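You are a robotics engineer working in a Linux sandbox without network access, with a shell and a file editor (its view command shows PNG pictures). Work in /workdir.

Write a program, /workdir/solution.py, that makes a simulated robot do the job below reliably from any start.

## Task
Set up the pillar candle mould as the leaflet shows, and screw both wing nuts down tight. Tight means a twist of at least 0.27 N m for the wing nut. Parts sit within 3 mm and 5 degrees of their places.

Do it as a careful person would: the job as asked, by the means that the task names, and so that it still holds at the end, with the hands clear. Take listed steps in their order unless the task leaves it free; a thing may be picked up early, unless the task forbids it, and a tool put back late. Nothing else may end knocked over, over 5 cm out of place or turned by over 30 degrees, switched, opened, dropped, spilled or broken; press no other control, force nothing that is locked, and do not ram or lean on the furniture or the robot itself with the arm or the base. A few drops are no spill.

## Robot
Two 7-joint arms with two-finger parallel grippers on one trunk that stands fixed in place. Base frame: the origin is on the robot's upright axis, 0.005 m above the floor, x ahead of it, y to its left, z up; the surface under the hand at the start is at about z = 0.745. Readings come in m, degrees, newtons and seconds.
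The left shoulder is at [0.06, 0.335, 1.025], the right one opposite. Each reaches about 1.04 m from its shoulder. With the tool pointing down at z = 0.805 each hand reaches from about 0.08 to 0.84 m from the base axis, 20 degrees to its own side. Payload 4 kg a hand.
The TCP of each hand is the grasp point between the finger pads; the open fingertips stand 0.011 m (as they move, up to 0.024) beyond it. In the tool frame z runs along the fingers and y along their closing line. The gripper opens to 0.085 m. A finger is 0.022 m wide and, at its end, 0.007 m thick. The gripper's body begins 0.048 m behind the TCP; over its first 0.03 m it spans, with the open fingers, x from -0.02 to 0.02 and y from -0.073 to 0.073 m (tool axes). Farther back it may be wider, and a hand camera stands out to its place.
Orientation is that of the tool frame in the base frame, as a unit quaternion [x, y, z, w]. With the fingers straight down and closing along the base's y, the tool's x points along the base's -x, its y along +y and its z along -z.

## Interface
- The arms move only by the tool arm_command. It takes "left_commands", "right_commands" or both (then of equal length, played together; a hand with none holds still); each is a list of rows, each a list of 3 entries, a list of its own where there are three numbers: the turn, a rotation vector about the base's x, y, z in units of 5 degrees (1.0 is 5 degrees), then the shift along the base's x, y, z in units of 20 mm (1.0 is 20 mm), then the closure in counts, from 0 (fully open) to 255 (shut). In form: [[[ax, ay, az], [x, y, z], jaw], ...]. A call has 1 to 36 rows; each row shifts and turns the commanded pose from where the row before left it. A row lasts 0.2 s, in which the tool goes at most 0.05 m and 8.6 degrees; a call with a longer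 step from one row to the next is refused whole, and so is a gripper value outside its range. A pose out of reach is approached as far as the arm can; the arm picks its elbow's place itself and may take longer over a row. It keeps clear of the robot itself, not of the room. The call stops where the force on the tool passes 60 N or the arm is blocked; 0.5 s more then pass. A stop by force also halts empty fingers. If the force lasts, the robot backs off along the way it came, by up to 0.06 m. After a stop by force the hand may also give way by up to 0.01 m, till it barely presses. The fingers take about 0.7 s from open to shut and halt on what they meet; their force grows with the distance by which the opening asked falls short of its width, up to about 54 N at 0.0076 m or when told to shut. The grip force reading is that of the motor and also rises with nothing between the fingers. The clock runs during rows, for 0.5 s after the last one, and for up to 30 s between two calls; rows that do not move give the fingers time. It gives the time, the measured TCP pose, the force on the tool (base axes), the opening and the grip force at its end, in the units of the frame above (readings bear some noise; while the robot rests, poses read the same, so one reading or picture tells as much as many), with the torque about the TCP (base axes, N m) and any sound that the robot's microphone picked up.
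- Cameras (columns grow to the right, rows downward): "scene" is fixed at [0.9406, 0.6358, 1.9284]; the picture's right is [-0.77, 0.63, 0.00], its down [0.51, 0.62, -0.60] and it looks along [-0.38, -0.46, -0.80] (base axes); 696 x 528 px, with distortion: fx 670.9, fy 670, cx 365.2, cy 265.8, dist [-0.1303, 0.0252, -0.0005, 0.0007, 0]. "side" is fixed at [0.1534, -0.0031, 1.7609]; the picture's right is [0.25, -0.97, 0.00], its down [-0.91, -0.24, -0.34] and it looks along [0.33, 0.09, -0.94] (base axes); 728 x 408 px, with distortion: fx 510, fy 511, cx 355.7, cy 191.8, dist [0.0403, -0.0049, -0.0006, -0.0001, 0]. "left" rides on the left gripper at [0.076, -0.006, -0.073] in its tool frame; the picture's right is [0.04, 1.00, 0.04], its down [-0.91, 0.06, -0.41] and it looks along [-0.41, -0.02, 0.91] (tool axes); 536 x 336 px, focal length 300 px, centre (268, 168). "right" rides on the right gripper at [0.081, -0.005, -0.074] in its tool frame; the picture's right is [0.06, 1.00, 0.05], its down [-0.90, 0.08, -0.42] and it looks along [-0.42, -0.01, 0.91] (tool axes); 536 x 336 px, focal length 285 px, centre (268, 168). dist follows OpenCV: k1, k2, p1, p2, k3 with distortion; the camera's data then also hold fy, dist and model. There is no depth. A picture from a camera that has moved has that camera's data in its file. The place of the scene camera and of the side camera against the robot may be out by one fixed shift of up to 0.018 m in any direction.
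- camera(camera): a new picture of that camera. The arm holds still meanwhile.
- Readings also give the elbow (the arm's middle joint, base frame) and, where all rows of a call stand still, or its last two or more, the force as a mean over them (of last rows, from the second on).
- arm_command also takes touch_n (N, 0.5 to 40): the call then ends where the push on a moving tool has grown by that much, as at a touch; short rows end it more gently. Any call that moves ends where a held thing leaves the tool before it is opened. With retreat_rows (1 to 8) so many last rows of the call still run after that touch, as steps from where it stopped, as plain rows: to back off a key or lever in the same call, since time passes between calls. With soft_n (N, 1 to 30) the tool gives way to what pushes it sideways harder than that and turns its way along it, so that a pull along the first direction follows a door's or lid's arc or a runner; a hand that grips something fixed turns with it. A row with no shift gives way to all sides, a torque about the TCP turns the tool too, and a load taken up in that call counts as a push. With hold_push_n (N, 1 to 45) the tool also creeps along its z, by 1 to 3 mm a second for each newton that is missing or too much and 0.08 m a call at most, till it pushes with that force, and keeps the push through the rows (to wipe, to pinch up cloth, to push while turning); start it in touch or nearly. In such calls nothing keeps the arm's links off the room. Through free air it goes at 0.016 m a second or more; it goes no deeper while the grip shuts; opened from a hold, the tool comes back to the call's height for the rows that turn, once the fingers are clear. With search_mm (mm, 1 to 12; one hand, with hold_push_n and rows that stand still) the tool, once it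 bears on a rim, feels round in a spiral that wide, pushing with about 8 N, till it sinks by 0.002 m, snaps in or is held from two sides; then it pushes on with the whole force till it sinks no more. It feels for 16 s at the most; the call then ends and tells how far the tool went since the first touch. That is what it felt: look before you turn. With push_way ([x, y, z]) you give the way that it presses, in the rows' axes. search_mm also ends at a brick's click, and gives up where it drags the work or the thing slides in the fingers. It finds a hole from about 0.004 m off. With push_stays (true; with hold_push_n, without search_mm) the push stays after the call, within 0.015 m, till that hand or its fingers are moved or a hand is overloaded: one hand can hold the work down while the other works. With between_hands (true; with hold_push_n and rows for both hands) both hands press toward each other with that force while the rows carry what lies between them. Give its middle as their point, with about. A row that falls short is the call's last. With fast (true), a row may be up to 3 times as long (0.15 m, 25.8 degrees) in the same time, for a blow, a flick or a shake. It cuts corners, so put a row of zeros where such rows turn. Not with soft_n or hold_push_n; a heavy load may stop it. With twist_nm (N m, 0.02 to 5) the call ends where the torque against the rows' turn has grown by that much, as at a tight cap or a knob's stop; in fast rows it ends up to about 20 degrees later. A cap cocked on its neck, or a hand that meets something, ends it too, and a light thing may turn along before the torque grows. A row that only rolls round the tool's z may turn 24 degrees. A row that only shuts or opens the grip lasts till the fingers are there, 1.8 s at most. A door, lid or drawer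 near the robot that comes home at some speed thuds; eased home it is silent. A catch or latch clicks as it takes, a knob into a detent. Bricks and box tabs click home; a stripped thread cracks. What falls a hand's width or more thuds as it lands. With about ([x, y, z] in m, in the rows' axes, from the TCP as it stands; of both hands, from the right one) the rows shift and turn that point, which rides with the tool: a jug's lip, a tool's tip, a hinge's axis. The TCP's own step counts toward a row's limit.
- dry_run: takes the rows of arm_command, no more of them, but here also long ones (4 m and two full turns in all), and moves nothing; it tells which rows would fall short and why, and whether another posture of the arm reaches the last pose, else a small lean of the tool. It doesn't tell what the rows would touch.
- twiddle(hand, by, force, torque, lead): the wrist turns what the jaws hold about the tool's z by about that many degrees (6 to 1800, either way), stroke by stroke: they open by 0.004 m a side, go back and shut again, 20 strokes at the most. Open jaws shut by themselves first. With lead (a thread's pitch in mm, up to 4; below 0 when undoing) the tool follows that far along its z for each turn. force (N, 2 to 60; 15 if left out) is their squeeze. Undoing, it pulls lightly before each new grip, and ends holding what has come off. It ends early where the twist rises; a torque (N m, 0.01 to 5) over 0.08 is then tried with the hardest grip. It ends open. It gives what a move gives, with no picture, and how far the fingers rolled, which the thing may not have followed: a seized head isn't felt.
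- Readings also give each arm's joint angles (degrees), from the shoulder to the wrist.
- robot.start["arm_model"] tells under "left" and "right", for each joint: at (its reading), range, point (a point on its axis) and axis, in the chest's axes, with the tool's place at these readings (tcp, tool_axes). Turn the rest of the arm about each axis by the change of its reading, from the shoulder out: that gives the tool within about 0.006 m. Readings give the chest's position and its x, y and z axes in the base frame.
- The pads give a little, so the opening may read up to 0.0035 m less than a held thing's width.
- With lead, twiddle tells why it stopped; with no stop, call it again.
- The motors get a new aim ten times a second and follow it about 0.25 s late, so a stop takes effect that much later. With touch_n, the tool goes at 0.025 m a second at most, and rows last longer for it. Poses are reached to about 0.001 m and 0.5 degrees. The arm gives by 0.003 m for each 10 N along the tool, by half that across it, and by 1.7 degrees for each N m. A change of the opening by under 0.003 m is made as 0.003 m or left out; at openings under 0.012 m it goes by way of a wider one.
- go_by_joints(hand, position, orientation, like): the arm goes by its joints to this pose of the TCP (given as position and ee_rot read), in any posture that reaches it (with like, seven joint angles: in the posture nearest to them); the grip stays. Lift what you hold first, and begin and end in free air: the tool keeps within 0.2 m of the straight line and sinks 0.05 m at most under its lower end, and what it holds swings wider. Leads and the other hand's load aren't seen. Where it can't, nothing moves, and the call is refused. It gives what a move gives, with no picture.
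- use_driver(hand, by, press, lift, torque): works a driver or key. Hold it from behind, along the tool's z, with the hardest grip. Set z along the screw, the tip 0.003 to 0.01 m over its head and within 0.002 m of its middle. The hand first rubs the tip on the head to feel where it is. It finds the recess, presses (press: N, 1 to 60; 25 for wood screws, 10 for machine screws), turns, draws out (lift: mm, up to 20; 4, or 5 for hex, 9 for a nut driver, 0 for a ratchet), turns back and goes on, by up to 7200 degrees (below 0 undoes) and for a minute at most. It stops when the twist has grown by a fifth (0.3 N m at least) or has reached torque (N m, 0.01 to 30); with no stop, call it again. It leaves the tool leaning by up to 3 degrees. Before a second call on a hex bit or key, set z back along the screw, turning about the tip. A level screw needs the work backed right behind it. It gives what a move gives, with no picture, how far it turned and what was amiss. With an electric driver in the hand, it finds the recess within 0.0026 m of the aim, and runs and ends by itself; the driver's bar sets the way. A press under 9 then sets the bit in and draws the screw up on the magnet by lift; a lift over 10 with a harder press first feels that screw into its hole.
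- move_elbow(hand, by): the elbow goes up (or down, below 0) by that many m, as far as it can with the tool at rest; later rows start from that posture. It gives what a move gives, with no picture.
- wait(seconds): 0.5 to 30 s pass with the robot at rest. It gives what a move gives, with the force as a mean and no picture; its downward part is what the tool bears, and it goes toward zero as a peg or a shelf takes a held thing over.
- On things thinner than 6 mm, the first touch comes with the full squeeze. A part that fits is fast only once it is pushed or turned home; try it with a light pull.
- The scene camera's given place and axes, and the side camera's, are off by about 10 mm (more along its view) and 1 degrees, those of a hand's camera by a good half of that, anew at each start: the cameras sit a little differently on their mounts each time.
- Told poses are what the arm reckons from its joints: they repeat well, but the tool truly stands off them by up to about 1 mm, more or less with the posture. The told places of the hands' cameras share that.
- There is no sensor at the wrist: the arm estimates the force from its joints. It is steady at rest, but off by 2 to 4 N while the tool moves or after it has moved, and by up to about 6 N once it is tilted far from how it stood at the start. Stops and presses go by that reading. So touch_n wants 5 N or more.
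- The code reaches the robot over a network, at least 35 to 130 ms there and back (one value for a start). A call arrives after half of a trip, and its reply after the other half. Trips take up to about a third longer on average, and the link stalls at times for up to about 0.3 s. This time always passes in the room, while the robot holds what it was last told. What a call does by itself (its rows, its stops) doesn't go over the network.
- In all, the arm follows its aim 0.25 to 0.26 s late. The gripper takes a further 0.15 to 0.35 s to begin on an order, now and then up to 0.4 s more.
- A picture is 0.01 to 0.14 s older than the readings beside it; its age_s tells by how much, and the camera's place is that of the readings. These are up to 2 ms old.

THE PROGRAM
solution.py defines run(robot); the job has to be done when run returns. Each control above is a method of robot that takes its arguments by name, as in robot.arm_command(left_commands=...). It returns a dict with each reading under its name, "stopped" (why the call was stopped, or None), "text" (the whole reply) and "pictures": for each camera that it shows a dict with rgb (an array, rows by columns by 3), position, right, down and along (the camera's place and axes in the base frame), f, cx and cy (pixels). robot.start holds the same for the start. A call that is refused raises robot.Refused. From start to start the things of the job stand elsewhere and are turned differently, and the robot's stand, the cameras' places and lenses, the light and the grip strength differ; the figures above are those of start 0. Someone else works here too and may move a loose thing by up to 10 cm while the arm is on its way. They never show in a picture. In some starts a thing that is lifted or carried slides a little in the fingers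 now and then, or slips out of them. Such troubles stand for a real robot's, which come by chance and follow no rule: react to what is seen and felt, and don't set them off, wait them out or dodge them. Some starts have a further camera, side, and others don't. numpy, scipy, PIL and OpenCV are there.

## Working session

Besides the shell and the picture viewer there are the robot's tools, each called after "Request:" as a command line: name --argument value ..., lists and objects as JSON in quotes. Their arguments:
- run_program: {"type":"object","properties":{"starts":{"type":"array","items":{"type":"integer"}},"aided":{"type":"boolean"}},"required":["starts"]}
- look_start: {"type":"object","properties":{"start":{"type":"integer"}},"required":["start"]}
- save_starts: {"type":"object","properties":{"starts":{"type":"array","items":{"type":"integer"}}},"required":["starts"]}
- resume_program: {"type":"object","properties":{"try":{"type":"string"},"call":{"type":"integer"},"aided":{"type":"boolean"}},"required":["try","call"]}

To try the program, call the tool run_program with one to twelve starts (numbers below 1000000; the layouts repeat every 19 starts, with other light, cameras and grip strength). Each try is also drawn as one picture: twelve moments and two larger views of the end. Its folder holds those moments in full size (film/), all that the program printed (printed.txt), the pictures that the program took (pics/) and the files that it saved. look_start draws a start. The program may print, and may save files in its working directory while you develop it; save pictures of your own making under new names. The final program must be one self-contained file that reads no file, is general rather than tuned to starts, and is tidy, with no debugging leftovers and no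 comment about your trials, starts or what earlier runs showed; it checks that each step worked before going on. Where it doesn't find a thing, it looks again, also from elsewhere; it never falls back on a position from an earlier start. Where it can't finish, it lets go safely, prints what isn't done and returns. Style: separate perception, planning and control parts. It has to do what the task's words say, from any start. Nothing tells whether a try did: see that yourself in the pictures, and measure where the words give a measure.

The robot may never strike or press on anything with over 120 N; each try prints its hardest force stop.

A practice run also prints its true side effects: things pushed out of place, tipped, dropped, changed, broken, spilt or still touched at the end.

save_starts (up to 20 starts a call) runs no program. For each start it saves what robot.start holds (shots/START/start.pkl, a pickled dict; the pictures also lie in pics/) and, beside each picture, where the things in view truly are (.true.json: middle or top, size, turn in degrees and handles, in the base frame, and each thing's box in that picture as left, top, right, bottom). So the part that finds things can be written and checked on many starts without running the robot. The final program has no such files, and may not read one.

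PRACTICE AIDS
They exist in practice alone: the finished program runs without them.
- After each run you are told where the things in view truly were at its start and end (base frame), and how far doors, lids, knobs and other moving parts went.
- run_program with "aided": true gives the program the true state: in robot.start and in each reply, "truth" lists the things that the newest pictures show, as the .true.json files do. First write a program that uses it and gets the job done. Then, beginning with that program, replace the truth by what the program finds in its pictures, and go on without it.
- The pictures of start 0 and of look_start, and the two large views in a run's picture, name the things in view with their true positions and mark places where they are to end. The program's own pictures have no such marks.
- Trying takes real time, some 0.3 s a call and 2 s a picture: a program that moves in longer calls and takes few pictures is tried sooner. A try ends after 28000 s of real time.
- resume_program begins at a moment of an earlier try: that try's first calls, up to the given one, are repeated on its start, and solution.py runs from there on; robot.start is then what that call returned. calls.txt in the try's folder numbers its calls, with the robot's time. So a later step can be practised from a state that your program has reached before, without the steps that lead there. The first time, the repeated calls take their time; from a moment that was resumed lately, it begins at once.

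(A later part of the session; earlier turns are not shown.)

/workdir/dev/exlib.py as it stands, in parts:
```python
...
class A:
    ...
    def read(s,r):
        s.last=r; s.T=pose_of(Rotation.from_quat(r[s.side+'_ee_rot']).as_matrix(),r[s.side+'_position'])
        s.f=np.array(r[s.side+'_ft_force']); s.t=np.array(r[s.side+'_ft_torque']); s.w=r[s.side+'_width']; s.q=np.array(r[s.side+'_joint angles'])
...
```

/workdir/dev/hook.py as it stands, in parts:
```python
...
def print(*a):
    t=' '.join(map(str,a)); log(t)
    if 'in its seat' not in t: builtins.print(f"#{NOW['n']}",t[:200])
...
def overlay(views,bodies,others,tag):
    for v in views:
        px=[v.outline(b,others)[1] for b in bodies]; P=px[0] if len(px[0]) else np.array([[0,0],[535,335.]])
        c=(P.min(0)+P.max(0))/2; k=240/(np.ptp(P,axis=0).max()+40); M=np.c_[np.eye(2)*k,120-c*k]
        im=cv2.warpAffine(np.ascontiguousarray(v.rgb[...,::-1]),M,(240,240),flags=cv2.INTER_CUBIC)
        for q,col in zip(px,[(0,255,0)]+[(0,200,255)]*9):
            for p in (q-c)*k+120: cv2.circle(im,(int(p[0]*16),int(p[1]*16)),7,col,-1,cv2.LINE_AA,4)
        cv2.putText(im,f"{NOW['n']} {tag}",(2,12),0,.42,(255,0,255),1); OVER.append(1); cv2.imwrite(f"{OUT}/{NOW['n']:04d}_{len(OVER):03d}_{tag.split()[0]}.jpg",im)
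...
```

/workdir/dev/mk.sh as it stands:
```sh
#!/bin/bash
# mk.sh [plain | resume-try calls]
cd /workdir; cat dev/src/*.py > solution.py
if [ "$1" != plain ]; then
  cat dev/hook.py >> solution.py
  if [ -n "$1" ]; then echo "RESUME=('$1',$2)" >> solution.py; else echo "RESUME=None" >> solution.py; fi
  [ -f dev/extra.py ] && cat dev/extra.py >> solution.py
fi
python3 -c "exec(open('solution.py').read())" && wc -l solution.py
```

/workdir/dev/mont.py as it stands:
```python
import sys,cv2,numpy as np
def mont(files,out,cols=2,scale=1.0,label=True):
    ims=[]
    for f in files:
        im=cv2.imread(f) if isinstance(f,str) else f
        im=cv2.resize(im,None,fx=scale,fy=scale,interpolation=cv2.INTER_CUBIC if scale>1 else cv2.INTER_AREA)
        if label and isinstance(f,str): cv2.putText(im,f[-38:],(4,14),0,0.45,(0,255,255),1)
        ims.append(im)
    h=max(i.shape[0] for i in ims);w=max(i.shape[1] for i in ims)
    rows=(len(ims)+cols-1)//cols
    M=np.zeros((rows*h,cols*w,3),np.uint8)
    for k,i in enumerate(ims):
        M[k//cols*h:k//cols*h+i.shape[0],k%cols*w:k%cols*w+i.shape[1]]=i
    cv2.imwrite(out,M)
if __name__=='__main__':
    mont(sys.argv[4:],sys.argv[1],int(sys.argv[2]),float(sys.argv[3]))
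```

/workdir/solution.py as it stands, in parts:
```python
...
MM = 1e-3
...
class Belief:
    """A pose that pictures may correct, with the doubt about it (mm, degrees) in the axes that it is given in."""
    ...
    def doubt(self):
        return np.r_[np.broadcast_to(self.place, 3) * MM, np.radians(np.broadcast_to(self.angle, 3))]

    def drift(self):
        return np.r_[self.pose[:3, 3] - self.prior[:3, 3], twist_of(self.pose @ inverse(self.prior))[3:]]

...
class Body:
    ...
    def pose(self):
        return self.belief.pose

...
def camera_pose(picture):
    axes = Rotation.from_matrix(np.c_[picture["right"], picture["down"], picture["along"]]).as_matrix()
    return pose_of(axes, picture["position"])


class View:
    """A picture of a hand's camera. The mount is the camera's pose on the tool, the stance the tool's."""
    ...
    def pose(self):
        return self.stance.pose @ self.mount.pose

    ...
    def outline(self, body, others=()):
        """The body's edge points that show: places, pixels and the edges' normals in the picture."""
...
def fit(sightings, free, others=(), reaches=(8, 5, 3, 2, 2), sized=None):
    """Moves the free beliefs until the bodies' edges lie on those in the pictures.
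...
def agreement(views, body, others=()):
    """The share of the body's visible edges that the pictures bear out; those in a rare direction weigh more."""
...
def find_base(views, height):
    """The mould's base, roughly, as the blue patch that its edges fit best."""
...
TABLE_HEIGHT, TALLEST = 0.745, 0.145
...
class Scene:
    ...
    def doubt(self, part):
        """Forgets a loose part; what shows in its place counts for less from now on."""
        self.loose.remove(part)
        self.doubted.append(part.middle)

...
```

View /workdir/runs/052_start154/film.png

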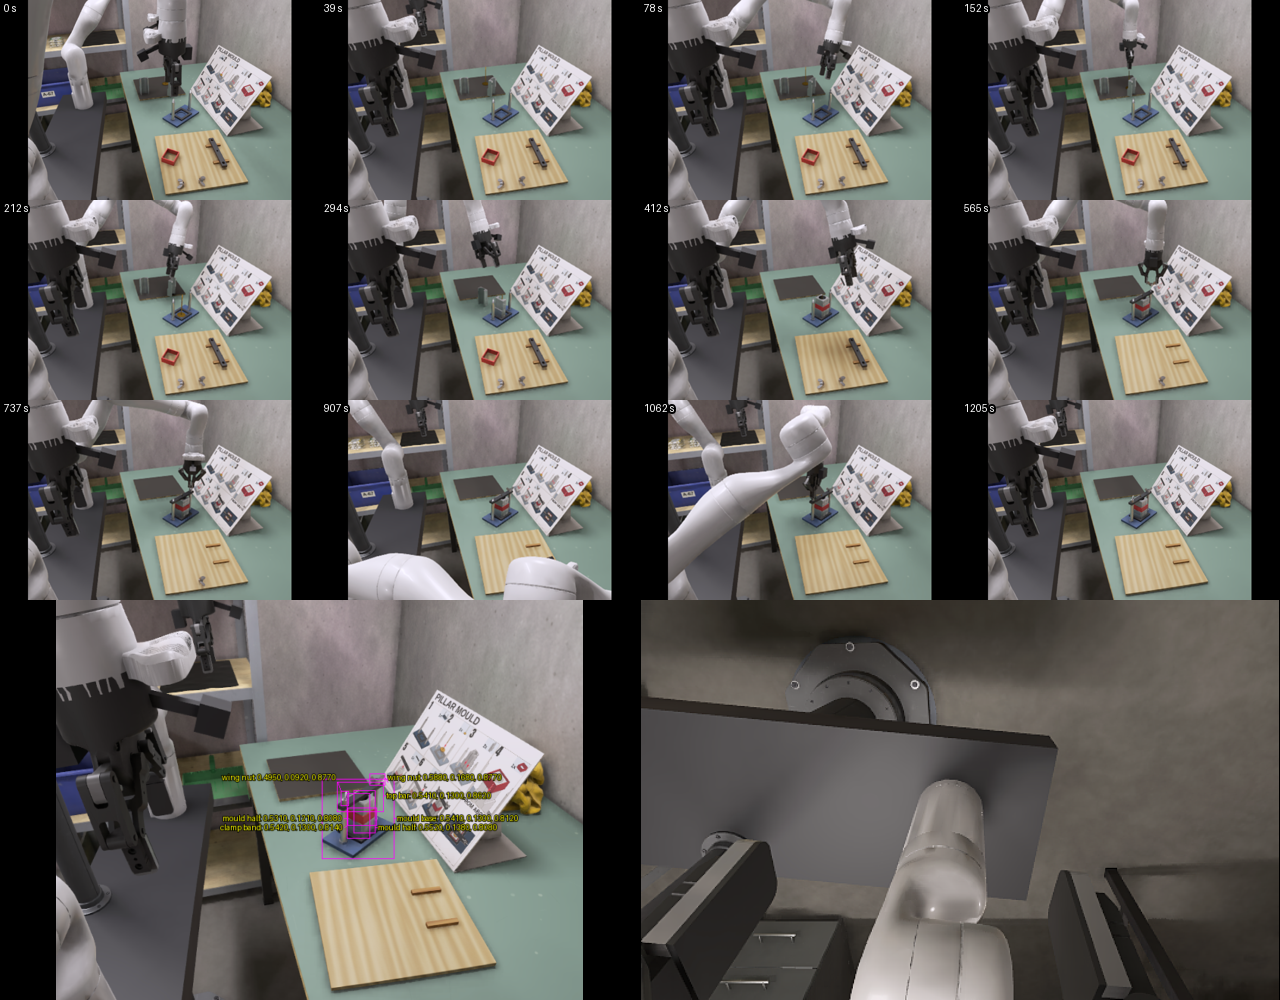

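View /workdir/runs/052_start157/film.png

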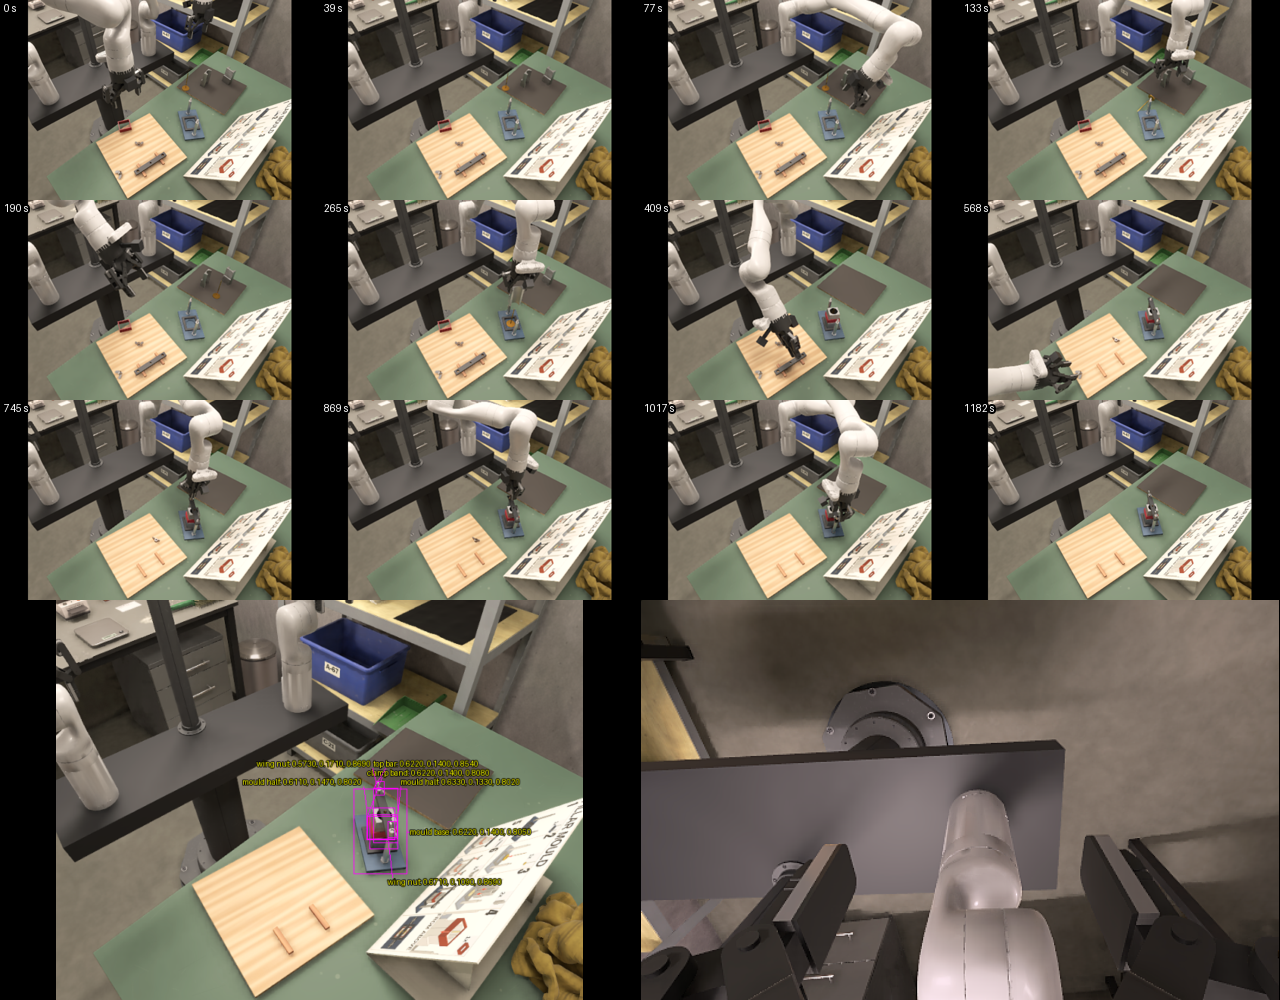

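Request:
run_program --starts '[158,159,160,161,162,163,164,165,166,167,168,169]'

```text
start 158: the program ran to its end; ended at 1002 s after 636 calls; force stops 0; side effects: none; picture: runs/053_start158/film.png
truly, at the start (base frame, m): mould base middle [0.492, 0.053, 0.814], turned 114.0 degrees; wick pin middle [0.383, 0.384, 0.818], turned -74.0 degrees; mould half middle [0.4, 0.226, 0.81], turned 104.0 degrees; mould half middle [0.516, 0.202, 0.81], turned -116.0 degrees; clamp band middle [0.476, -0.378, 0.773], turned -90.0 degrees; top bar middle [0.611, -0.253, 0.775], turned -73.0 degrees; wing nut middle [0.574, -0.382, 0.769], turned 103.0 degrees; wing nut middle [0.512, -0.148, 0.767], turned 151.0 degrees; mould clamp board middle [0.544, -0.275, 0.761], turned -80.0 degrees; mould half board middle [0.494, 0.329, 0.758], turned -79.0 degrees; mould leaflet middle [0.793, 0.038, 0.885], turned -84.0 degrees
truly, at the end (base frame, m): mould base middle [0.489, 0.051, 0.814], turned 113.0 degrees; wick pin middle [0.489, 0.051, 0.815], turned -111.0 degrees; mould half middle [0.484, 0.063, 0.81], turned 113.0 degrees; mould half middle [0.494, 0.039, 0.81], turned -67.0 degrees; clamp band middle [0.489, 0.052, 0.816], turned -66.0 degrees; top bar middle [0.489, 0.051, 0.862], turned -67.0 degrees; wing nut middle [0.466, 0.105, 0.877], turned -160.0 degrees; wing nut middle [0.512, -0.002, 0.877], turned -57.0 degrees
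A pin is in its seat.
A half is in its seat.
A half is in its seat.
A band is in its seat.
A bar is in its seat.
A wing nut is tight.
A wing nut is tight.
The mould is set up and both wing nuts are tight.

start 159: the program ran to its end; ended at 1619 s after 1015 calls; force stops 0; side effects: none; picture: runs/053_start159/film.png
truly, at the start (base frame, m): mould base middle [0.608, -0.101, 0.808], turned 161.0 degrees; wick pin middle [0.683, 0.164, 0.813], turned -101.0 degrees; mould half middle [0.531, 0.287, 0.804], turned -38.0 degrees; mould half middle [0.621, 0.032, 0.759], turned 72.0 degrees; clamp band middle [0.486, -0.426, 0.768], turned 35.0 degrees; top bar middle [0.626, -0.369, 0.771], turned -91.0 degrees; wing nut middle [0.596, -0.223, 0.754], turned 44.0 degrees; wing nut middle [0.401, -0.429, 0.754], turned 78.0 degrees; mould clamp board middle [0.549, -0.367, 0.756], turned -91.0 degrees; mould half board middle [0.603, 0.239, 0.751], turned -98.0 degrees
truly, at the end (base frame, m): mould base middle [0.608, -0.102, 0.808], turned 161.0 degrees; wick pin middle [0.608, -0.102, 0.809], turned -165.0 degrees; mould half middle [0.595, -0.098, 0.805], turned 161.0 degrees; mould half middle [0.621, -0.107, 0.805], turned -19.0 degrees; clamp band middle [0.608, -0.102, 0.81], turned -19.0 degrees; top bar middle [0.608, -0.102, 0.857], turned 161.0 degrees; wing nut middle [0.664, -0.122, 0.872], turned -116.0 degrees; wing nut middle [0.552, -0.083, 0.872], turned 71.0 degrees
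Setback: the pin is sliding out of the fingers.
A pin is in its seat.
Setback: the part left the fingers.
Setback: the part left the fingers.
A half is in its seat.
A half is in its seat.
A band is in its seat.
Setback: the bar is no longer where it was.
Setback: the bar is no longer where it was.
A bar is in its seat.
Setback: the part left the fingers.
A wing nut is tight.
A wing nut is tight.
The mould is set up and both wing nuts are tight.

start 160: the program ran to its end; ended at 962 s after 624 calls; force stops 0; side effects: none; picture: runs/053_start160/film.png
truly, at the start (base frame, m): mould base middle [0.518, -0.137, 0.822], turned 160.0 degrees; wick pin middle [0.557, 0.172, 0.827], turned 50.0 degrees; mould half middle [0.565, 0.061, 0.818], turned -48.0 degrees; mould half middle [0.432, 0.245, 0.818], turned -98.0 degrees; clamp band middle [0.352, -0.443, 0.781], turned 147.0 degrees; top bar middle [0.559, -0.368, 0.784], turned 86.0 degrees; wing nut middle [0.443, -0.288, 0.776], turned -143.0 degrees; wing nut middle [0.424, -0.411, 0.776], turned -134.0 degrees; mould clamp board middle [0.47, -0.393, 0.768], turned -72.0 degrees; mould half board middle [0.464, 0.148, 0.764], turned -82.0 degrees
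truly, at the end (base frame, m): mould base middle [0.515, -0.141, 0.822], turned 160.0 degrees; wick pin middle [0.515, -0.141, 0.824], turned 13.0 degrees; mould half middle [0.528, -0.145, 0.819], turned -20.0 degrees; mould half middle [0.503, -0.136, 0.819], turned 160.0 degrees; clamp band middle [0.516, -0.141, 0.825], turned 160.0 degrees; top bar middle [0.515, -0.14, 0.873], turned -20.0 degrees; wing nut middle [0.572, -0.162, 0.888], turned 73.0 degrees; wing nut middle [0.458, -0.12, 0.888], turned -95.0 degrees; black bag middle [0.188, 0.714, 0.957], its own corners [[0.053, 0.52, 0.957], [0.316, 0.516, 0.959], [0.323, 0.916, 0.956], [0.059, 0.92, 0.956]], 100% lying open; mould clamp board middle [0.47, -0.393, 0.768], turned -72.0 degrees
A pin is in its seat.
A half is in its seat.
A half is in its seat.
A band is in its seat.
A bar is in its seat.
A wing nut is tight.
A wing nut is tight.
The mould is set up and both wing nuts are tight.

start 161: the program ran to its end; ended at 1199 s after 757 calls; force stops 0; side effects: none; picture: runs/053_start161/film.png
truly, at the start (base frame, m): mould base middle [0.577, 0.153, 0.808], turned -164.0 degrees; wick pin middle [0.412, 0.509, 0.814], turned 102.0 degrees; mould half middle [0.517, 0.48, 0.806], turned -84.0 degrees; mould half middle [0.578, 0.329, 0.806], turned -119.0 degrees; clamp band middle [0.453, -0.232, 0.77], turned 61.0 degrees; top bar middle [0.681, -0.182, 0.773], turned -76.0 degrees; wing nut middle [0.474, -0.161, 0.766], turned 169.0 degrees; wing nut middle [0.574, -0.163, 0.765], turned 99.0 degrees; mould clamp board middle [0.598, -0.202, 0.758], turned -76.0 degrees; mould half board middle [0.532, 0.434, 0.754], turned -97.0 degrees; mould leaflet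 middle [0.838, 0.043, 0.881], turned -85.0 degrees
truly, at the end (base frame, m): mould base middle [0.566, 0.151, 0.808], turned -159.0 degrees; wick pin middle [0.566, 0.151, 0.81], turned 85.0 degrees; mould half middle [0.554, 0.147, 0.805], turned -159.0 degrees; mould half middle [0.578, 0.156, 0.805], turned 21.0 degrees; clamp band middle [0.566, 0.151, 0.811], turned -159.0 degrees; top bar middle [0.566, 0.151, 0.856], turned -159.0 degrees; wing nut middle [0.619, 0.171, 0.871], turned 82.0 degrees; wing nut middle [0.512, 0.131, 0.871], turned 146.0 degrees
A pin is in its seat.
Setback: the part left the fingers.
A half is in its seat.
A half is in its seat.
A band is in its seat.
A bar is in its seat.
A wing nut is tight.
Setback: the part left the fingers.
A wing nut is tight.
The mould is set up and both wing nuts are tight.

start 162: the program ran to its end; ended at 1085 s after 708 calls; force stops 0; side effects: none; picture: runs/053_start162/film.png
truly, at the start (base frame, m): mould base middle [0.441, -0.042, 0.815], turned -100.0 degrees; wick pin middle [0.396, 0.144, 0.82], turned -162.0 degrees; mould half middle [0.521, 0.188, 0.81], turned -33.0 degrees; mould half middle [0.568, 0.321, 0.81], turned 44.0 degrees; clamp band middle [0.396, -0.226, 0.769], turned 133.0 degrees; top bar middle [0.5, -0.344, 0.769], turned 24.0 degrees; wing nut middle [0.433, -0.471, 0.764], turned -2.0 degrees; wing nut middle [0.518, -0.239, 0.763], turned -89.0 degrees; mould clamp board middle [0.43, -0.355, 0.757], turned -99.0 degrees; mould half board middle [0.472, 0.221, 0.754], turned -105.0 degrees; mould leaflet middle [0.716, -0.101, 0.881], turned -92.0 degrees
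truly, at the end (base frame, m): mould base middle [0.441, -0.041, 0.815], turned -100.0 degrees; wick pin middle [0.441, -0.041, 0.817], turned -174.0 degrees; mould half middle [0.439, -0.055, 0.812], turned -100.0 degrees; mould half middle [0.444, -0.027, 0.812], turned 80.0 degrees; clamp band middle [0.441, -0.041, 0.818], turned -100.0 degrees; top bar middle [0.442, -0.042, 0.868], turned 80.0 degrees; wing nut middle [0.452, 0.021, 0.884], turned 65.0 degrees; wing nut middle [0.431, -0.104, 0.884], turned 51.0 degrees; mould clamp board middle [0.43, -0.355, 0.757], turned -99.0 degrees
Setback: the pin is sliding out of the fingers.
A pin is in its seat.
A half is in its seat.
A half is in its seat.
A band is in its seat.
A bar is in its seat.
A wing nut is tight.
A wing nut is tight.
The mould is set up and both wing nuts are tight.

start 163: the program ran to its end; ended at 925 s after 603 calls; force stops 0; side effects: none; picture: runs/053_start163/film.png
truly, at the start (base frame, m): mould base middle [0.444, -0.151, 0.819], turned -122.0 degrees; wick pin middle [0.387, 0.237, 0.823], turned 26.0 degrees; mould half middle [0.598, 0.148, 0.814], turned -2.0 degrees; mould half middle [0.374, 0.133, 0.814], turned 44.0 degrees; clamp band middle [0.516, -0.329, 0.776], turned -98.0 degrees; top bar middle [0.55, -0.461, 0.776], turned -137.0 degrees; wing nut middle [0.388, -0.41, 0.771], turned 49.0 degrees; wing nut middle [0.43, -0.498, 0.771], turned 15.0 degrees; mould clamp board middle [0.473, -0.44, 0.764], turned -93.0 degrees; mould half board middle [0.478, 0.145, 0.76], turned -97.0 degrees; mould leaflet middle [0.757, -0.151, 0.888], turned -94.0 degrees
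truly, at the end (base frame, m): mould base middle [0.442, -0.153, 0.819], turned -123.0 degrees; wick pin middle [0.442, -0.153, 0.82], turned 6.0 degrees; mould half middle [0.435, -0.164, 0.816], turned -123.0 degrees; mould half middle [0.45, -0.141, 0.816], turned 57.0 degrees; clamp band middle [0.443, -0.153, 0.821], turned -123.0 degrees; top bar middle [0.442, -0.153, 0.869], turned -123.0 degrees; wing nut middle [0.409, -0.204, 0.885], turned -166.0 degrees; wing nut middle [0.475, -0.102, 0.885], turned -160.0 degrees; black bag middle [0.231, 0.713, 0.953], its own corners [[0.087, 0.526, 0.953], [0.35, 0.51, 0.956], [0.375, 0.908, 0.953], [0.112, 0.925, 0.953]], 100% lying open
A pin is in its seat.
A half is in its seat.
A half is in its seat.
A band is in its seat.
A bar is in its seat.
A wing nut is tight.
A wing nut is tight.
The mould is set up and both wing nuts are tight.

start 164: the program ran to its end; ended at 1179 s after 782 calls; force stops 0; side effects: none; picture: runs/053_start164/film.png
truly, at the start (base frame, m): mould base middle [0.581, -0.038, 0.82], turned 15.0 degrees; wick pin middle [0.659, 0.268, 0.825], turned 163.0 degrees; mould half middle [0.563, 0.327, 0.816], turned -63.0 degrees; mould half middle [0.531, 0.268, 0.816], turned 14.0 degrees; clamp band middle [0.558, -0.218, 0.78], turned 127.0 degrees; top bar middle [0.632, -0.333, 0.779], turned -39.0 degrees; wing nut middle [0.437, -0.417, 0.775], turned -11.0 degrees; wing nut middle [0.458, -0.221, 0.775], turned -17.0 degrees; mould clamp board middle [0.567, -0.323, 0.768], turned -98.0 degrees; mould half board middle [0.654, 0.272, 0.764], turned -98.0 degrees
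truly, at the end (base frame, m): mould base middle [0.581, -0.039, 0.82], turned 15.0 degrees; wick pin middle [0.581, -0.04, 0.821], turned 118.0 degrees; mould half middle [0.594, -0.036, 0.817], turned 14.0 degrees; mould half middle [0.569, -0.043, 0.817], turned -166.0 degrees; clamp band middle [0.582, -0.04, 0.822], turned -166.0 degrees; top bar middle [0.581, -0.04, 0.868], turned 15.0 degrees; wing nut middle [0.637, -0.025, 0.883], turned -28.0 degrees; wing nut middle [0.525, -0.054, 0.883], turned -25.0 degrees
A pin is in its seat.
Setback: the part left the fingers.
A half is in its seat.
Setback: the part left the fingers.
A half is in its seat.
A band is in its seat.
A bar is in its seat.
A wing nut is tight.
Setback: the nut is not where it was thought to be.
A wing nut is tight.
The mould is set up and both wing nuts are tight.

start 165: the program ran to its end; ended at 1904 s after 725 calls; force stops 0; side effects: mould half on the floor; picture: runs/053_start165/film.png
truly, at the start (base frame, m): mould base middle [0.524, -0.129, 0.821], turned -99.0 degrees; wick pin middle [0.53, 0.095, 0.826], turned 24.0 degrees; mould half middle [0.482, 0.238, 0.817], turned 143.0 degrees; mould half middle [0.391, 0.107, 0.817], turned -132.0 degrees; clamp band middle [0.391, -0.379, 0.78], turned -65.0 degrees; top bar middle [0.587, -0.368, 0.782], turned -86.0 degrees; wing nut middle [0.382, -0.286, 0.776], turned 63.0 degrees; wing nut middle [0.484, -0.526, 0.765], turned 173.0 degrees; mould clamp board middle [0.507, -0.374, 0.768], turned -86.0 degrees; mould half board middle [0.514, 0.143, 0.764], turned -97.0 degrees; mould leaflet middle [0.795, -0.123, 0.891], turned -94.0 degrees
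truly, at the end (base frame, m): mould base middle [0.46, -0.118, 0.821], turned -49.0 degrees; wick pin middle [0.499, 0.089, 0.826], turned 31.0 degrees; mould half middle [0.482, 0.238, 0.817], turned 143.0 degrees; mould half middle [-0.34, 0.406, 0.022], turned 179.0 degrees; clamp band middle [0.391, -0.379, 0.78], turned -65.0 degrees; top bar middle [0.587, -0.368, 0.782], turned -86.0 degrees; wing nut middle [0.382, -0.286, 0.776], turned 63.0 degrees; wing nut middle [0.484, -0.526, 0.765], turned 173.0 degrees; black bag middle [0.257, 0.709, 0.957], its own corners [[0.116, 0.52, 0.957], [0.378, 0.507, 0.96], [0.398, 0.906, 0.957], [0.135, 0.919, 0.957]], 100% lying open
Setback: the pin is not where it was thought to be.
Setback: the pin is not where it was thought to be.
Setback: the pin is not where it was thought to be.
Setback: the pin is not where it was thought to be.
Setback: the pin is not where it was thought to be.
Setback: the pin is not where it was thought to be.
Setback: the pin is not where it was thought to be.
Setback: the pin is not where it was thought to be.
Setback: the pin is not where it was thought to be.
Setback: the pin is not where it was thought to be.
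Setback: the pin is not where it was thought to be.
Setback: the pin is not where it was thought to be.
Setback: the pin is not where it was thought to be.
Setback: the pin is not where it was thought to be.
Setback: the pin is not where it was thought to be.
Setback: the pin is not where it was thought to be.
Setback: the pin is not where it was thought to be.
Setback: the pin is not where it was thought to be.
Setback: the pin is not where it was thought to be.
Setback: the pin is not where it was thought to be.
Setback: the pin is not where it was thought to be.
Giving up: too many tries have failed.
Not done: placing a pin, placing a half, placing a half, placing a band, placing a bar, placing a nut, placing a nut, tightening a nut, tightening a nut.

start 166: the program ran to its end; ended at 1230 s after 831 calls; force stops 0; side effects: none; picture: runs/053_start166/film.png
truly, at the start (base frame, m): mould base middle [0.525, 0.068, 0.812], turned -46.0 degrees; wick pin middle [0.576, 0.431, 0.816], turned 77.0 degrees; mould half middle [0.677, 0.355, 0.807], turned 179.0 degrees; mould half middle [0.457, 0.396, 0.807], turned 154.0 degrees; clamp band middle [0.437, -0.279, 0.766], turned 35.0 degrees; top bar middle [0.637, -0.217, 0.768], turned -77.0 degrees; wing nut middle [0.447, -0.1, 0.751], turned -5.0 degrees; wing nut middle [0.604, -0.101, 0.761], turned -163.0 degrees; mould clamp board middle [0.554, -0.236, 0.754], turned -77.0 degrees; mould half board middle [0.555, 0.345, 0.75], turned -84.0 degrees; mould leaflet middle [0.828, 0.089, 0.877], turned -89.0 degrees
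truly, at the end (base frame, m): mould base middle [0.525, 0.067, 0.812], turned -46.0 degrees; wick pin middle [0.525, 0.067, 0.813], turned 16.0 degrees; mould half middle [0.535, 0.057, 0.808], turned -46.0 degrees; mould half middle [0.515, 0.077, 0.808], turned 134.0 degrees; clamp band middle [0.525, 0.067, 0.814], turned 134.0 degrees; top bar middle [0.525, 0.067, 0.864], turned -46.0 degrees; wing nut middle [0.481, 0.113, 0.881], turned 122.0 degrees; wing nut middle [0.569, 0.022, 0.881], turned 122.0 degrees
A pin is in its seat.
Setback: the half is sliding out of the fingers.
A half is in its seat.
A half is in its seat.
Setback: the band is not where it was thought to be.
A band is in its seat.
A bar is in its seat.
A wing nut is tight.
A wing nut is tight.
The mould is set up and both wing nuts are tight.

start 167: the program ran to its end; ended at 950 s after 610 calls; force stops 0; side effects: none; picture: runs/053_start167/film.png
truly, at the start (base frame, m): mould base middle [0.456, -0.007, 0.824], turned 0.0 degrees; wick pin middle [0.609, 0.247, 0.828], turned 158.0 degrees; mould half middle [0.402, 0.249, 0.819], turned 19.0 degrees; mould half middle [0.507, 0.233, 0.819], turned -60.0 degrees; clamp band middle [0.446, -0.306, 0.78], turned -150.0 degrees; top bar middle [0.589, -0.329, 0.782], turned -99.0 degrees; wing nut middle [0.56, -0.209, 0.775], turned 153.0 degrees; wing nut middle [0.542, -0.432, 0.775], turned -80.0 degrees; mould clamp board middle [0.516, -0.318, 0.767], turned -99.0 degrees; mould half board middle [0.474, 0.281, 0.763], turned -85.0 degrees
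truly, at the end (base frame, m): mould base middle [0.456, -0.008, 0.824], turned 0.0 degrees; wick pin middle [0.457, -0.007, 0.825], turned 128.0 degrees; mould half middle [0.471, -0.008, 0.82], turned 0.0 degrees; mould half middle [0.443, -0.008, 0.82], turned -180.0 degrees; clamp band middle [0.457, -0.008, 0.826], turned -180.0 degrees; top bar middle [0.457, -0.007, 0.876], turned -179.0 degrees; wing nut middle [0.394, -0.008, 0.892], turned 71.0 degrees; wing nut middle [0.519, -0.007, 0.892], turned 146.0 degrees; mould half board middle [0.474, 0.281, 0.763], turned -85.0 degrees
A pin is in its seat.
A half is in its seat.
A half is in its seat.
A band is in its seat.
A bar is in its seat.
A wing nut is tight.
A wing nut is tight.
The mould is set up and both wing nuts are tight.

start 168: the program ran to its end; ended at 1124 s after 713 calls; force stops 0; side effects: none; picture: runs/053_start168/film.png
truly, at the start (base frame, m): mould base middle [0.591, -0.095, 0.808], turned 166.0 degrees; wick pin middle [0.772, 0.284, 0.813], turned 131.0 degrees; mould half middle [0.763, 0.098, 0.804], turned 169.0 degrees; mould half middle [0.654, 0.142, 0.804], turned 157.0 degrees; clamp band middle [0.518, -0.292, 0.764], turned -142.0 degrees; top bar middle [0.708, -0.322, 0.766], turned 95.0 degrees; wing nut middle [0.629, -0.394, 0.759], turned 115.0 degrees; wing nut middle [0.664, -0.396, 0.759], turned -111.0 degrees; mould clamp board middle [0.635, -0.335, 0.752], turned -90.0 degrees; mould half board middle [0.663, 0.192, 0.749], turned -97.0 degrees
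truly, at the end (base frame, m): mould base middle [0.591, -0.096, 0.808], turned 165.0 degrees; wick pin middle [0.591, -0.095, 0.809], turned 88.0 degrees; mould half middle [0.578, -0.092, 0.804], turned 165.0 degrees; mould half middle [0.605, -0.099, 0.804], turned -15.0 degrees; clamp band middle [0.591, -0.096, 0.81], turned 165.0 degrees; top bar middle [0.592, -0.095, 0.859], turned -15.0 degrees; wing nut middle [0.651, -0.111, 0.875], turned 116.0 degrees; wing nut middle [0.532, -0.08, 0.875], turned 121.0 degrees
A pin is in its seat.
Setback: the half is sliding out of the fingers.
Setback: the part left the fingers.
A half is in its seat.
Setback: the part left the fingers.
A half is in its seat.
A band is in its seat.
A bar is in its seat.
A wing nut is tight.
A wing nut is tight.
The mould is set up and both wing nuts are tight.

start 169: the program ran to its end; ended at 1007 s after 638 calls; force stops 0; side effects: none; picture: runs/053_start169/film.png
truly, at the start (base frame, m): mould base middle [0.627, -0.06, 0.82], turned 40.0 degrees; wick pin middle [0.749, 0.293, 0.824], turned -15.0 degrees; mould half middle [0.679, 0.142, 0.815], turned -69.0 degrees; mould half middle [0.584, 0.319, 0.815], turned -23.0 degrees; clamp band middle [0.465, -0.402, 0.776], turned 173.0 degrees; top bar middle [0.64, -0.357, 0.778], turned -103.0 degrees; wing nut middle [0.419, -0.308, 0.765], turned 70.0 degrees; wing nut middle [0.674, -0.398, 0.772], turned -128.0 degrees; mould clamp board middle [0.565, -0.34, 0.764], turned -103.0 degrees; mould half board middle [0.618, 0.22, 0.759], turned -103.0 degrees
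truly, at the end (base frame, m): mould base middle [0.627, -0.06, 0.82], turned 40.0 degrees; wick pin middle [0.627, -0.06, 0.821], turned -63.0 degrees; mould half middle [0.616, -0.069, 0.816], turned -140.0 degrees; mould half middle [0.638, -0.051, 0.816], turned 40.0 degrees; clamp band middle [0.627, -0.06, 0.822], turned -140.0 degrees; top bar middle [0.627, -0.06, 0.872], turned -140.0 degrees; wing nut middle [0.579, -0.1, 0.888], turned 78.0 degrees; wing nut middle [0.675, -0.02, 0.888], turned 77.0 degrees
Setback: the part left the fingers.
A pin is in its seat.
A half is in its seat.
A half is in its seat.
A band is in its seat.
A bar is in its seat.
A wing nut is tight.
A wing nut is tight.
The mould is set up and both wing nuts are tight.
```

```bash
cd /workdir; python3 dev/mont.py view/s165.png 4 0.7 $(ls runs/053_start165/pics/*.png | grep -v "/00[0-2]_" | head -20); dev/mk.sh
```

```text
2569 solution.py
```

View /workdir/view/s165.png

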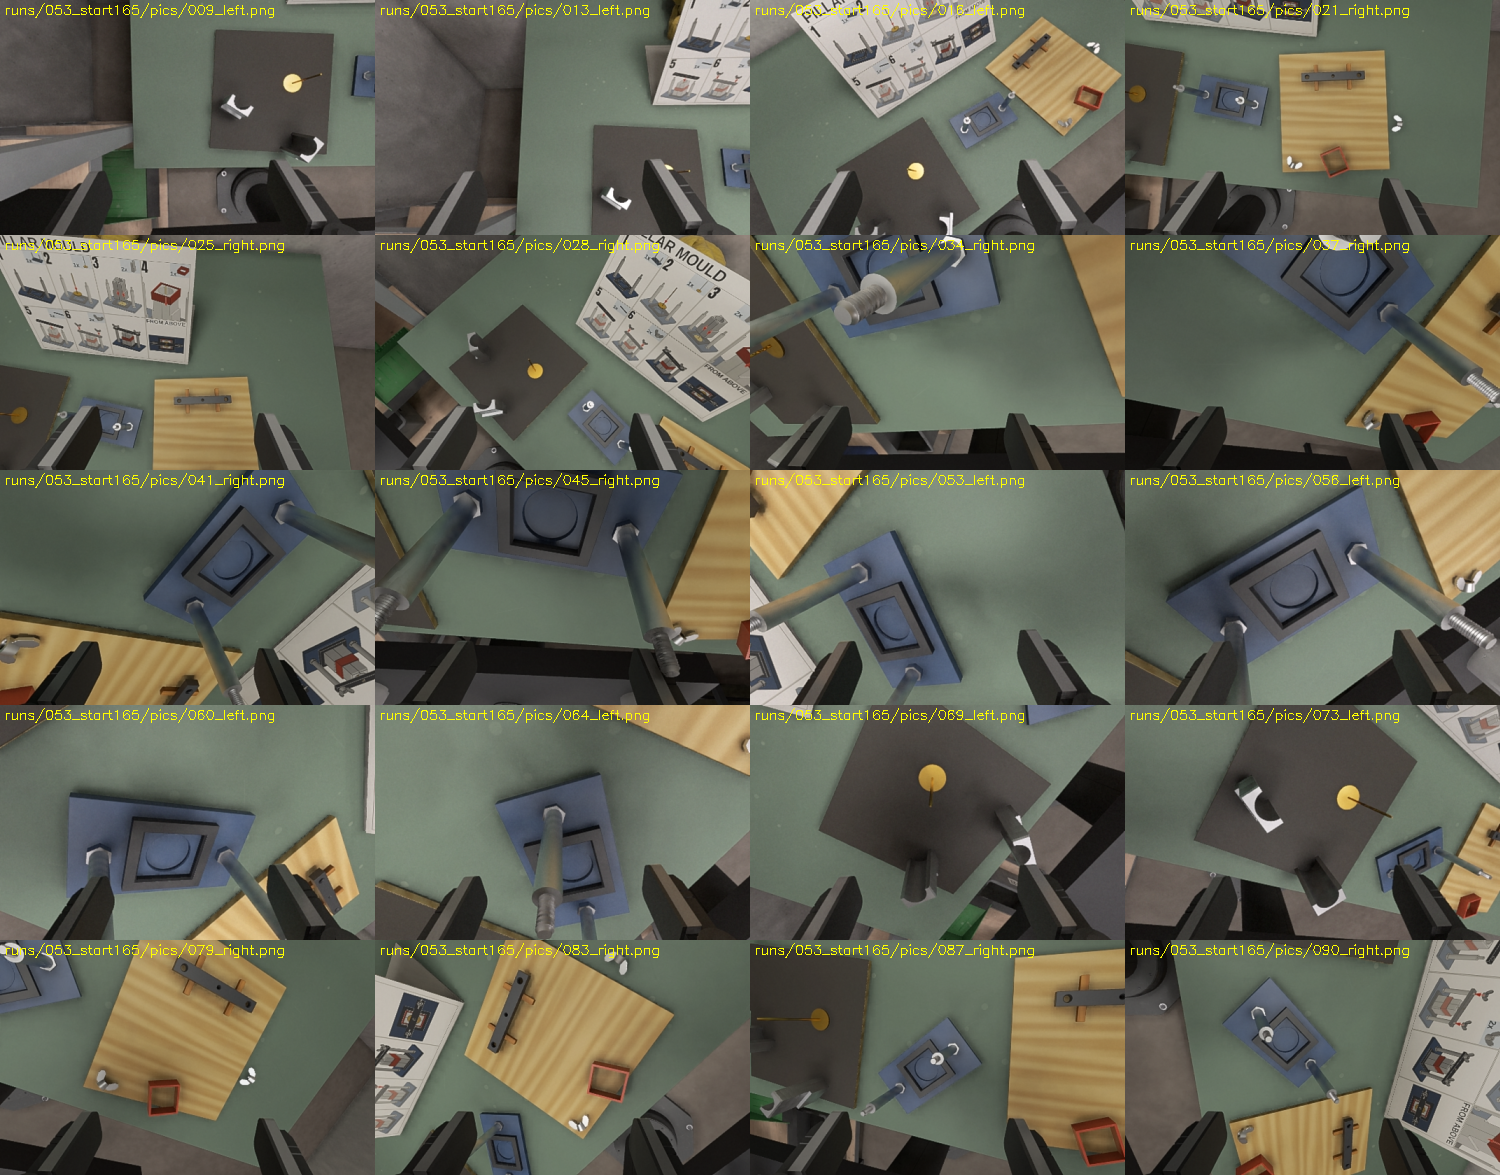

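```bash
cd /workdir; export OMP_NUM_THREADS=1 OPENBLAS_NUM_THREADS=1; cat > dev/calib_h.py <<'EOF'
import sys,glob,pickle,json,time,os,shutil,re
sys.modules['sol']=type(sys)('sol'); G=sys.modules['sol'].__dict__
exec(compile(open(os.environ.get('SOL','/workdir/solution.py')).read(),'sol','exec'),G); globals().update({k:v for k,v in G.items() if not k.startswith('__') and k!='print'})
os.makedirs('/tmp/ov',exist_ok=True); G['OUT']='/tmp/ov'
NOM={k:m.prior for k,m in pickle.load(open('/tmp/s143.pkl','rb'))[1].items()}
RUNS={}
for d in sorted(glob.glob('/workdir/runs/*_start*')):
    if os.path.exists(d+'/pics/009_left.png') and os.path.exists(d+'/pics/002_right.png') and len(glob.glob(d+'/pics/*.png'))>22 and int(os.path.basename(d)[:3])>=22: RUNS[int(d.split('start')[1])]=d
def load(n,count=6,skew=None):
    M={k:Belief(v,7,.7) for k,v in NOM.items()}; out=[]
    for f in sorted((f for f in glob.glob(RUNS[n]+'/pics/*t.json') if int(os.path.basename(f).split('_')[0])>2),key=lambda f:int(os.path.basename(f).split('_')[0]))[:count]:
        p=json.load(open(f)); p['rgb']=cv2.imread(f[:-4]+'png')[...,::-1].copy(); side=f.split('_')[-1][:-5]
        if skew:
            c=camera_pose(p)@skew[side]; p.update(position=c[:3,3],right=c[:3,0],down=c[:3,1],along=c[:3,2])
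        out.append(View(p,M[side],0.085))
    return out,M
EOF
cat > /tmp/t4.py <<'EOF'
exec(open('/workdir/dev/calib_h.py').read()); shutil.rmtree('/tmp/ov'); os.makedirs('/tmp/ov')
print(len(RUNS))
views,M=load(165); base=find_base(views,TABLE_HEIGHT); print(base.pose[:3,3]/MM,[round(agreement([v],base),2) for v in views],[len(v.outline(base)[0]) for v in views]); overlay(views,[base],[],'a')
V=[v for v in views if len(v.outline(base)[0])>100]; g=1
for r in (40,20,10,6,4,7,5,3,2):
    g*=fit([(v,base) for v in V],[base.belief,*M.values()],reaches=(r,),sized=base); print(r,round(g,3),base.pose[:3,3]/MM,[f'{agreement([v],base):.2f}' for v in views],[m.drift()/m.doubt() for m in M.values()])
    if r in(40,): overlay(views,[base],[],'b')
EOF
python3 /tmp/t4.py; python3 dev/mont.py view/o165.png 6 1.05 $(ls /tmp/ov/*.jpg | sort)
```

```text
134
[ 530.7 -115.1  734.6] [np.float64(0.15), np.float64(0.14), np.float64(0.23), np.float64(0.84), np.float64(0.55), np.float64(0.23)] [303, 367, 660, 632, 465, 538]
40 0.888 [ 472.6 -138.8  782.3] ['0.25', '0.27', '0.47', '0.63', '0.00', '0.00'] [array([ -9.5,   6.9, -11.5,  -1.6,  11.3,   5.6]), array([-7.1,  2.1, -2. ,  2.1, -0.9,  1.7])]
20 0.893 [ 459.8 -165.7  744.5] ['0.27', '0.51', '0.00', '0.00', '0.00', '0.00'] [array([-8.1,  8.4, -3.6, -6. ,  6.6,  8.1]), array([-9.7,  2.7, -1.5, -3.2, -2.4,  3.5])]
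10 0.966 [ 455.9 -108.   683.6] ['0.20', '0.00', '0.06', '0.08', '0.06', '0.11'] [array([-5.3, -0.1, -0.7, -3.2,  2.3, 11.3]), array([ 0.,  0.,  0.,  0., -0.,  0.])]
6 1.032 [485.8 -93.6 634.8] ['0.21', '0.08', '0.05', '0.10', '0.09', '0.13'] [array([-2.8, -3.1,  1.3,  1.2, -1.3,  7.6]), array([ 2.3,  0.6,  0.9,  0.3,  2.2, -0.6])]
4 1.015 [482.8 -98.9 643.2] ['0.22', '0.20', '0.08', '0.10', '0.12', '0.13'] [array([-3.6, -2.3,  0.8,  1. , -0.6,  6.8]), array([ 2.2,  0.8,  0.2, -0.1,  1.9, -0.4])]
7 0.971 [ 479.1 -102.9  659.3] ['0.28', '0.17', '0.10', '0.09', '0.12', '0.13'] [array([-3.6, -1.4,  0.2, -0.3,  0.4,  7.5]), array([ 1.9,  1.1, -0.4, -0.2,  1.5, -0.3])]
5 0.942 [483.2 -94.6 645.4] ['0.31', '0.19', '0.12', '0.11', '0.16', '0.11'] [array([-3.4, -2.3,  0.9,  1.1, -1.2,  5.8]), array([ 1.9,  0.8,  0.2, -0.1,  1.6, -0.4])]
3 0.922 [481.1 -94.4 646.7] ['0.30', '0.19', '0.12', '0.12', '0.15', '0.10'] [array([-3.3, -2.2,  0.6,  1.2, -1.5,  5.4]), array([ 1.5,  0.6,  0.2, -0.2,  1.4, -0.3])]
2 0.91 [481.3 -95.6 649.4] ['0.31', '0.20', '0.11', '0.12', '0.16', '0.10'] [array([-3. , -2.3,  0.3,  1. , -1.4,  5.1]), array([ 1.5,  0.5,  0.2, -0.3,  1.4, -0.3])]
```

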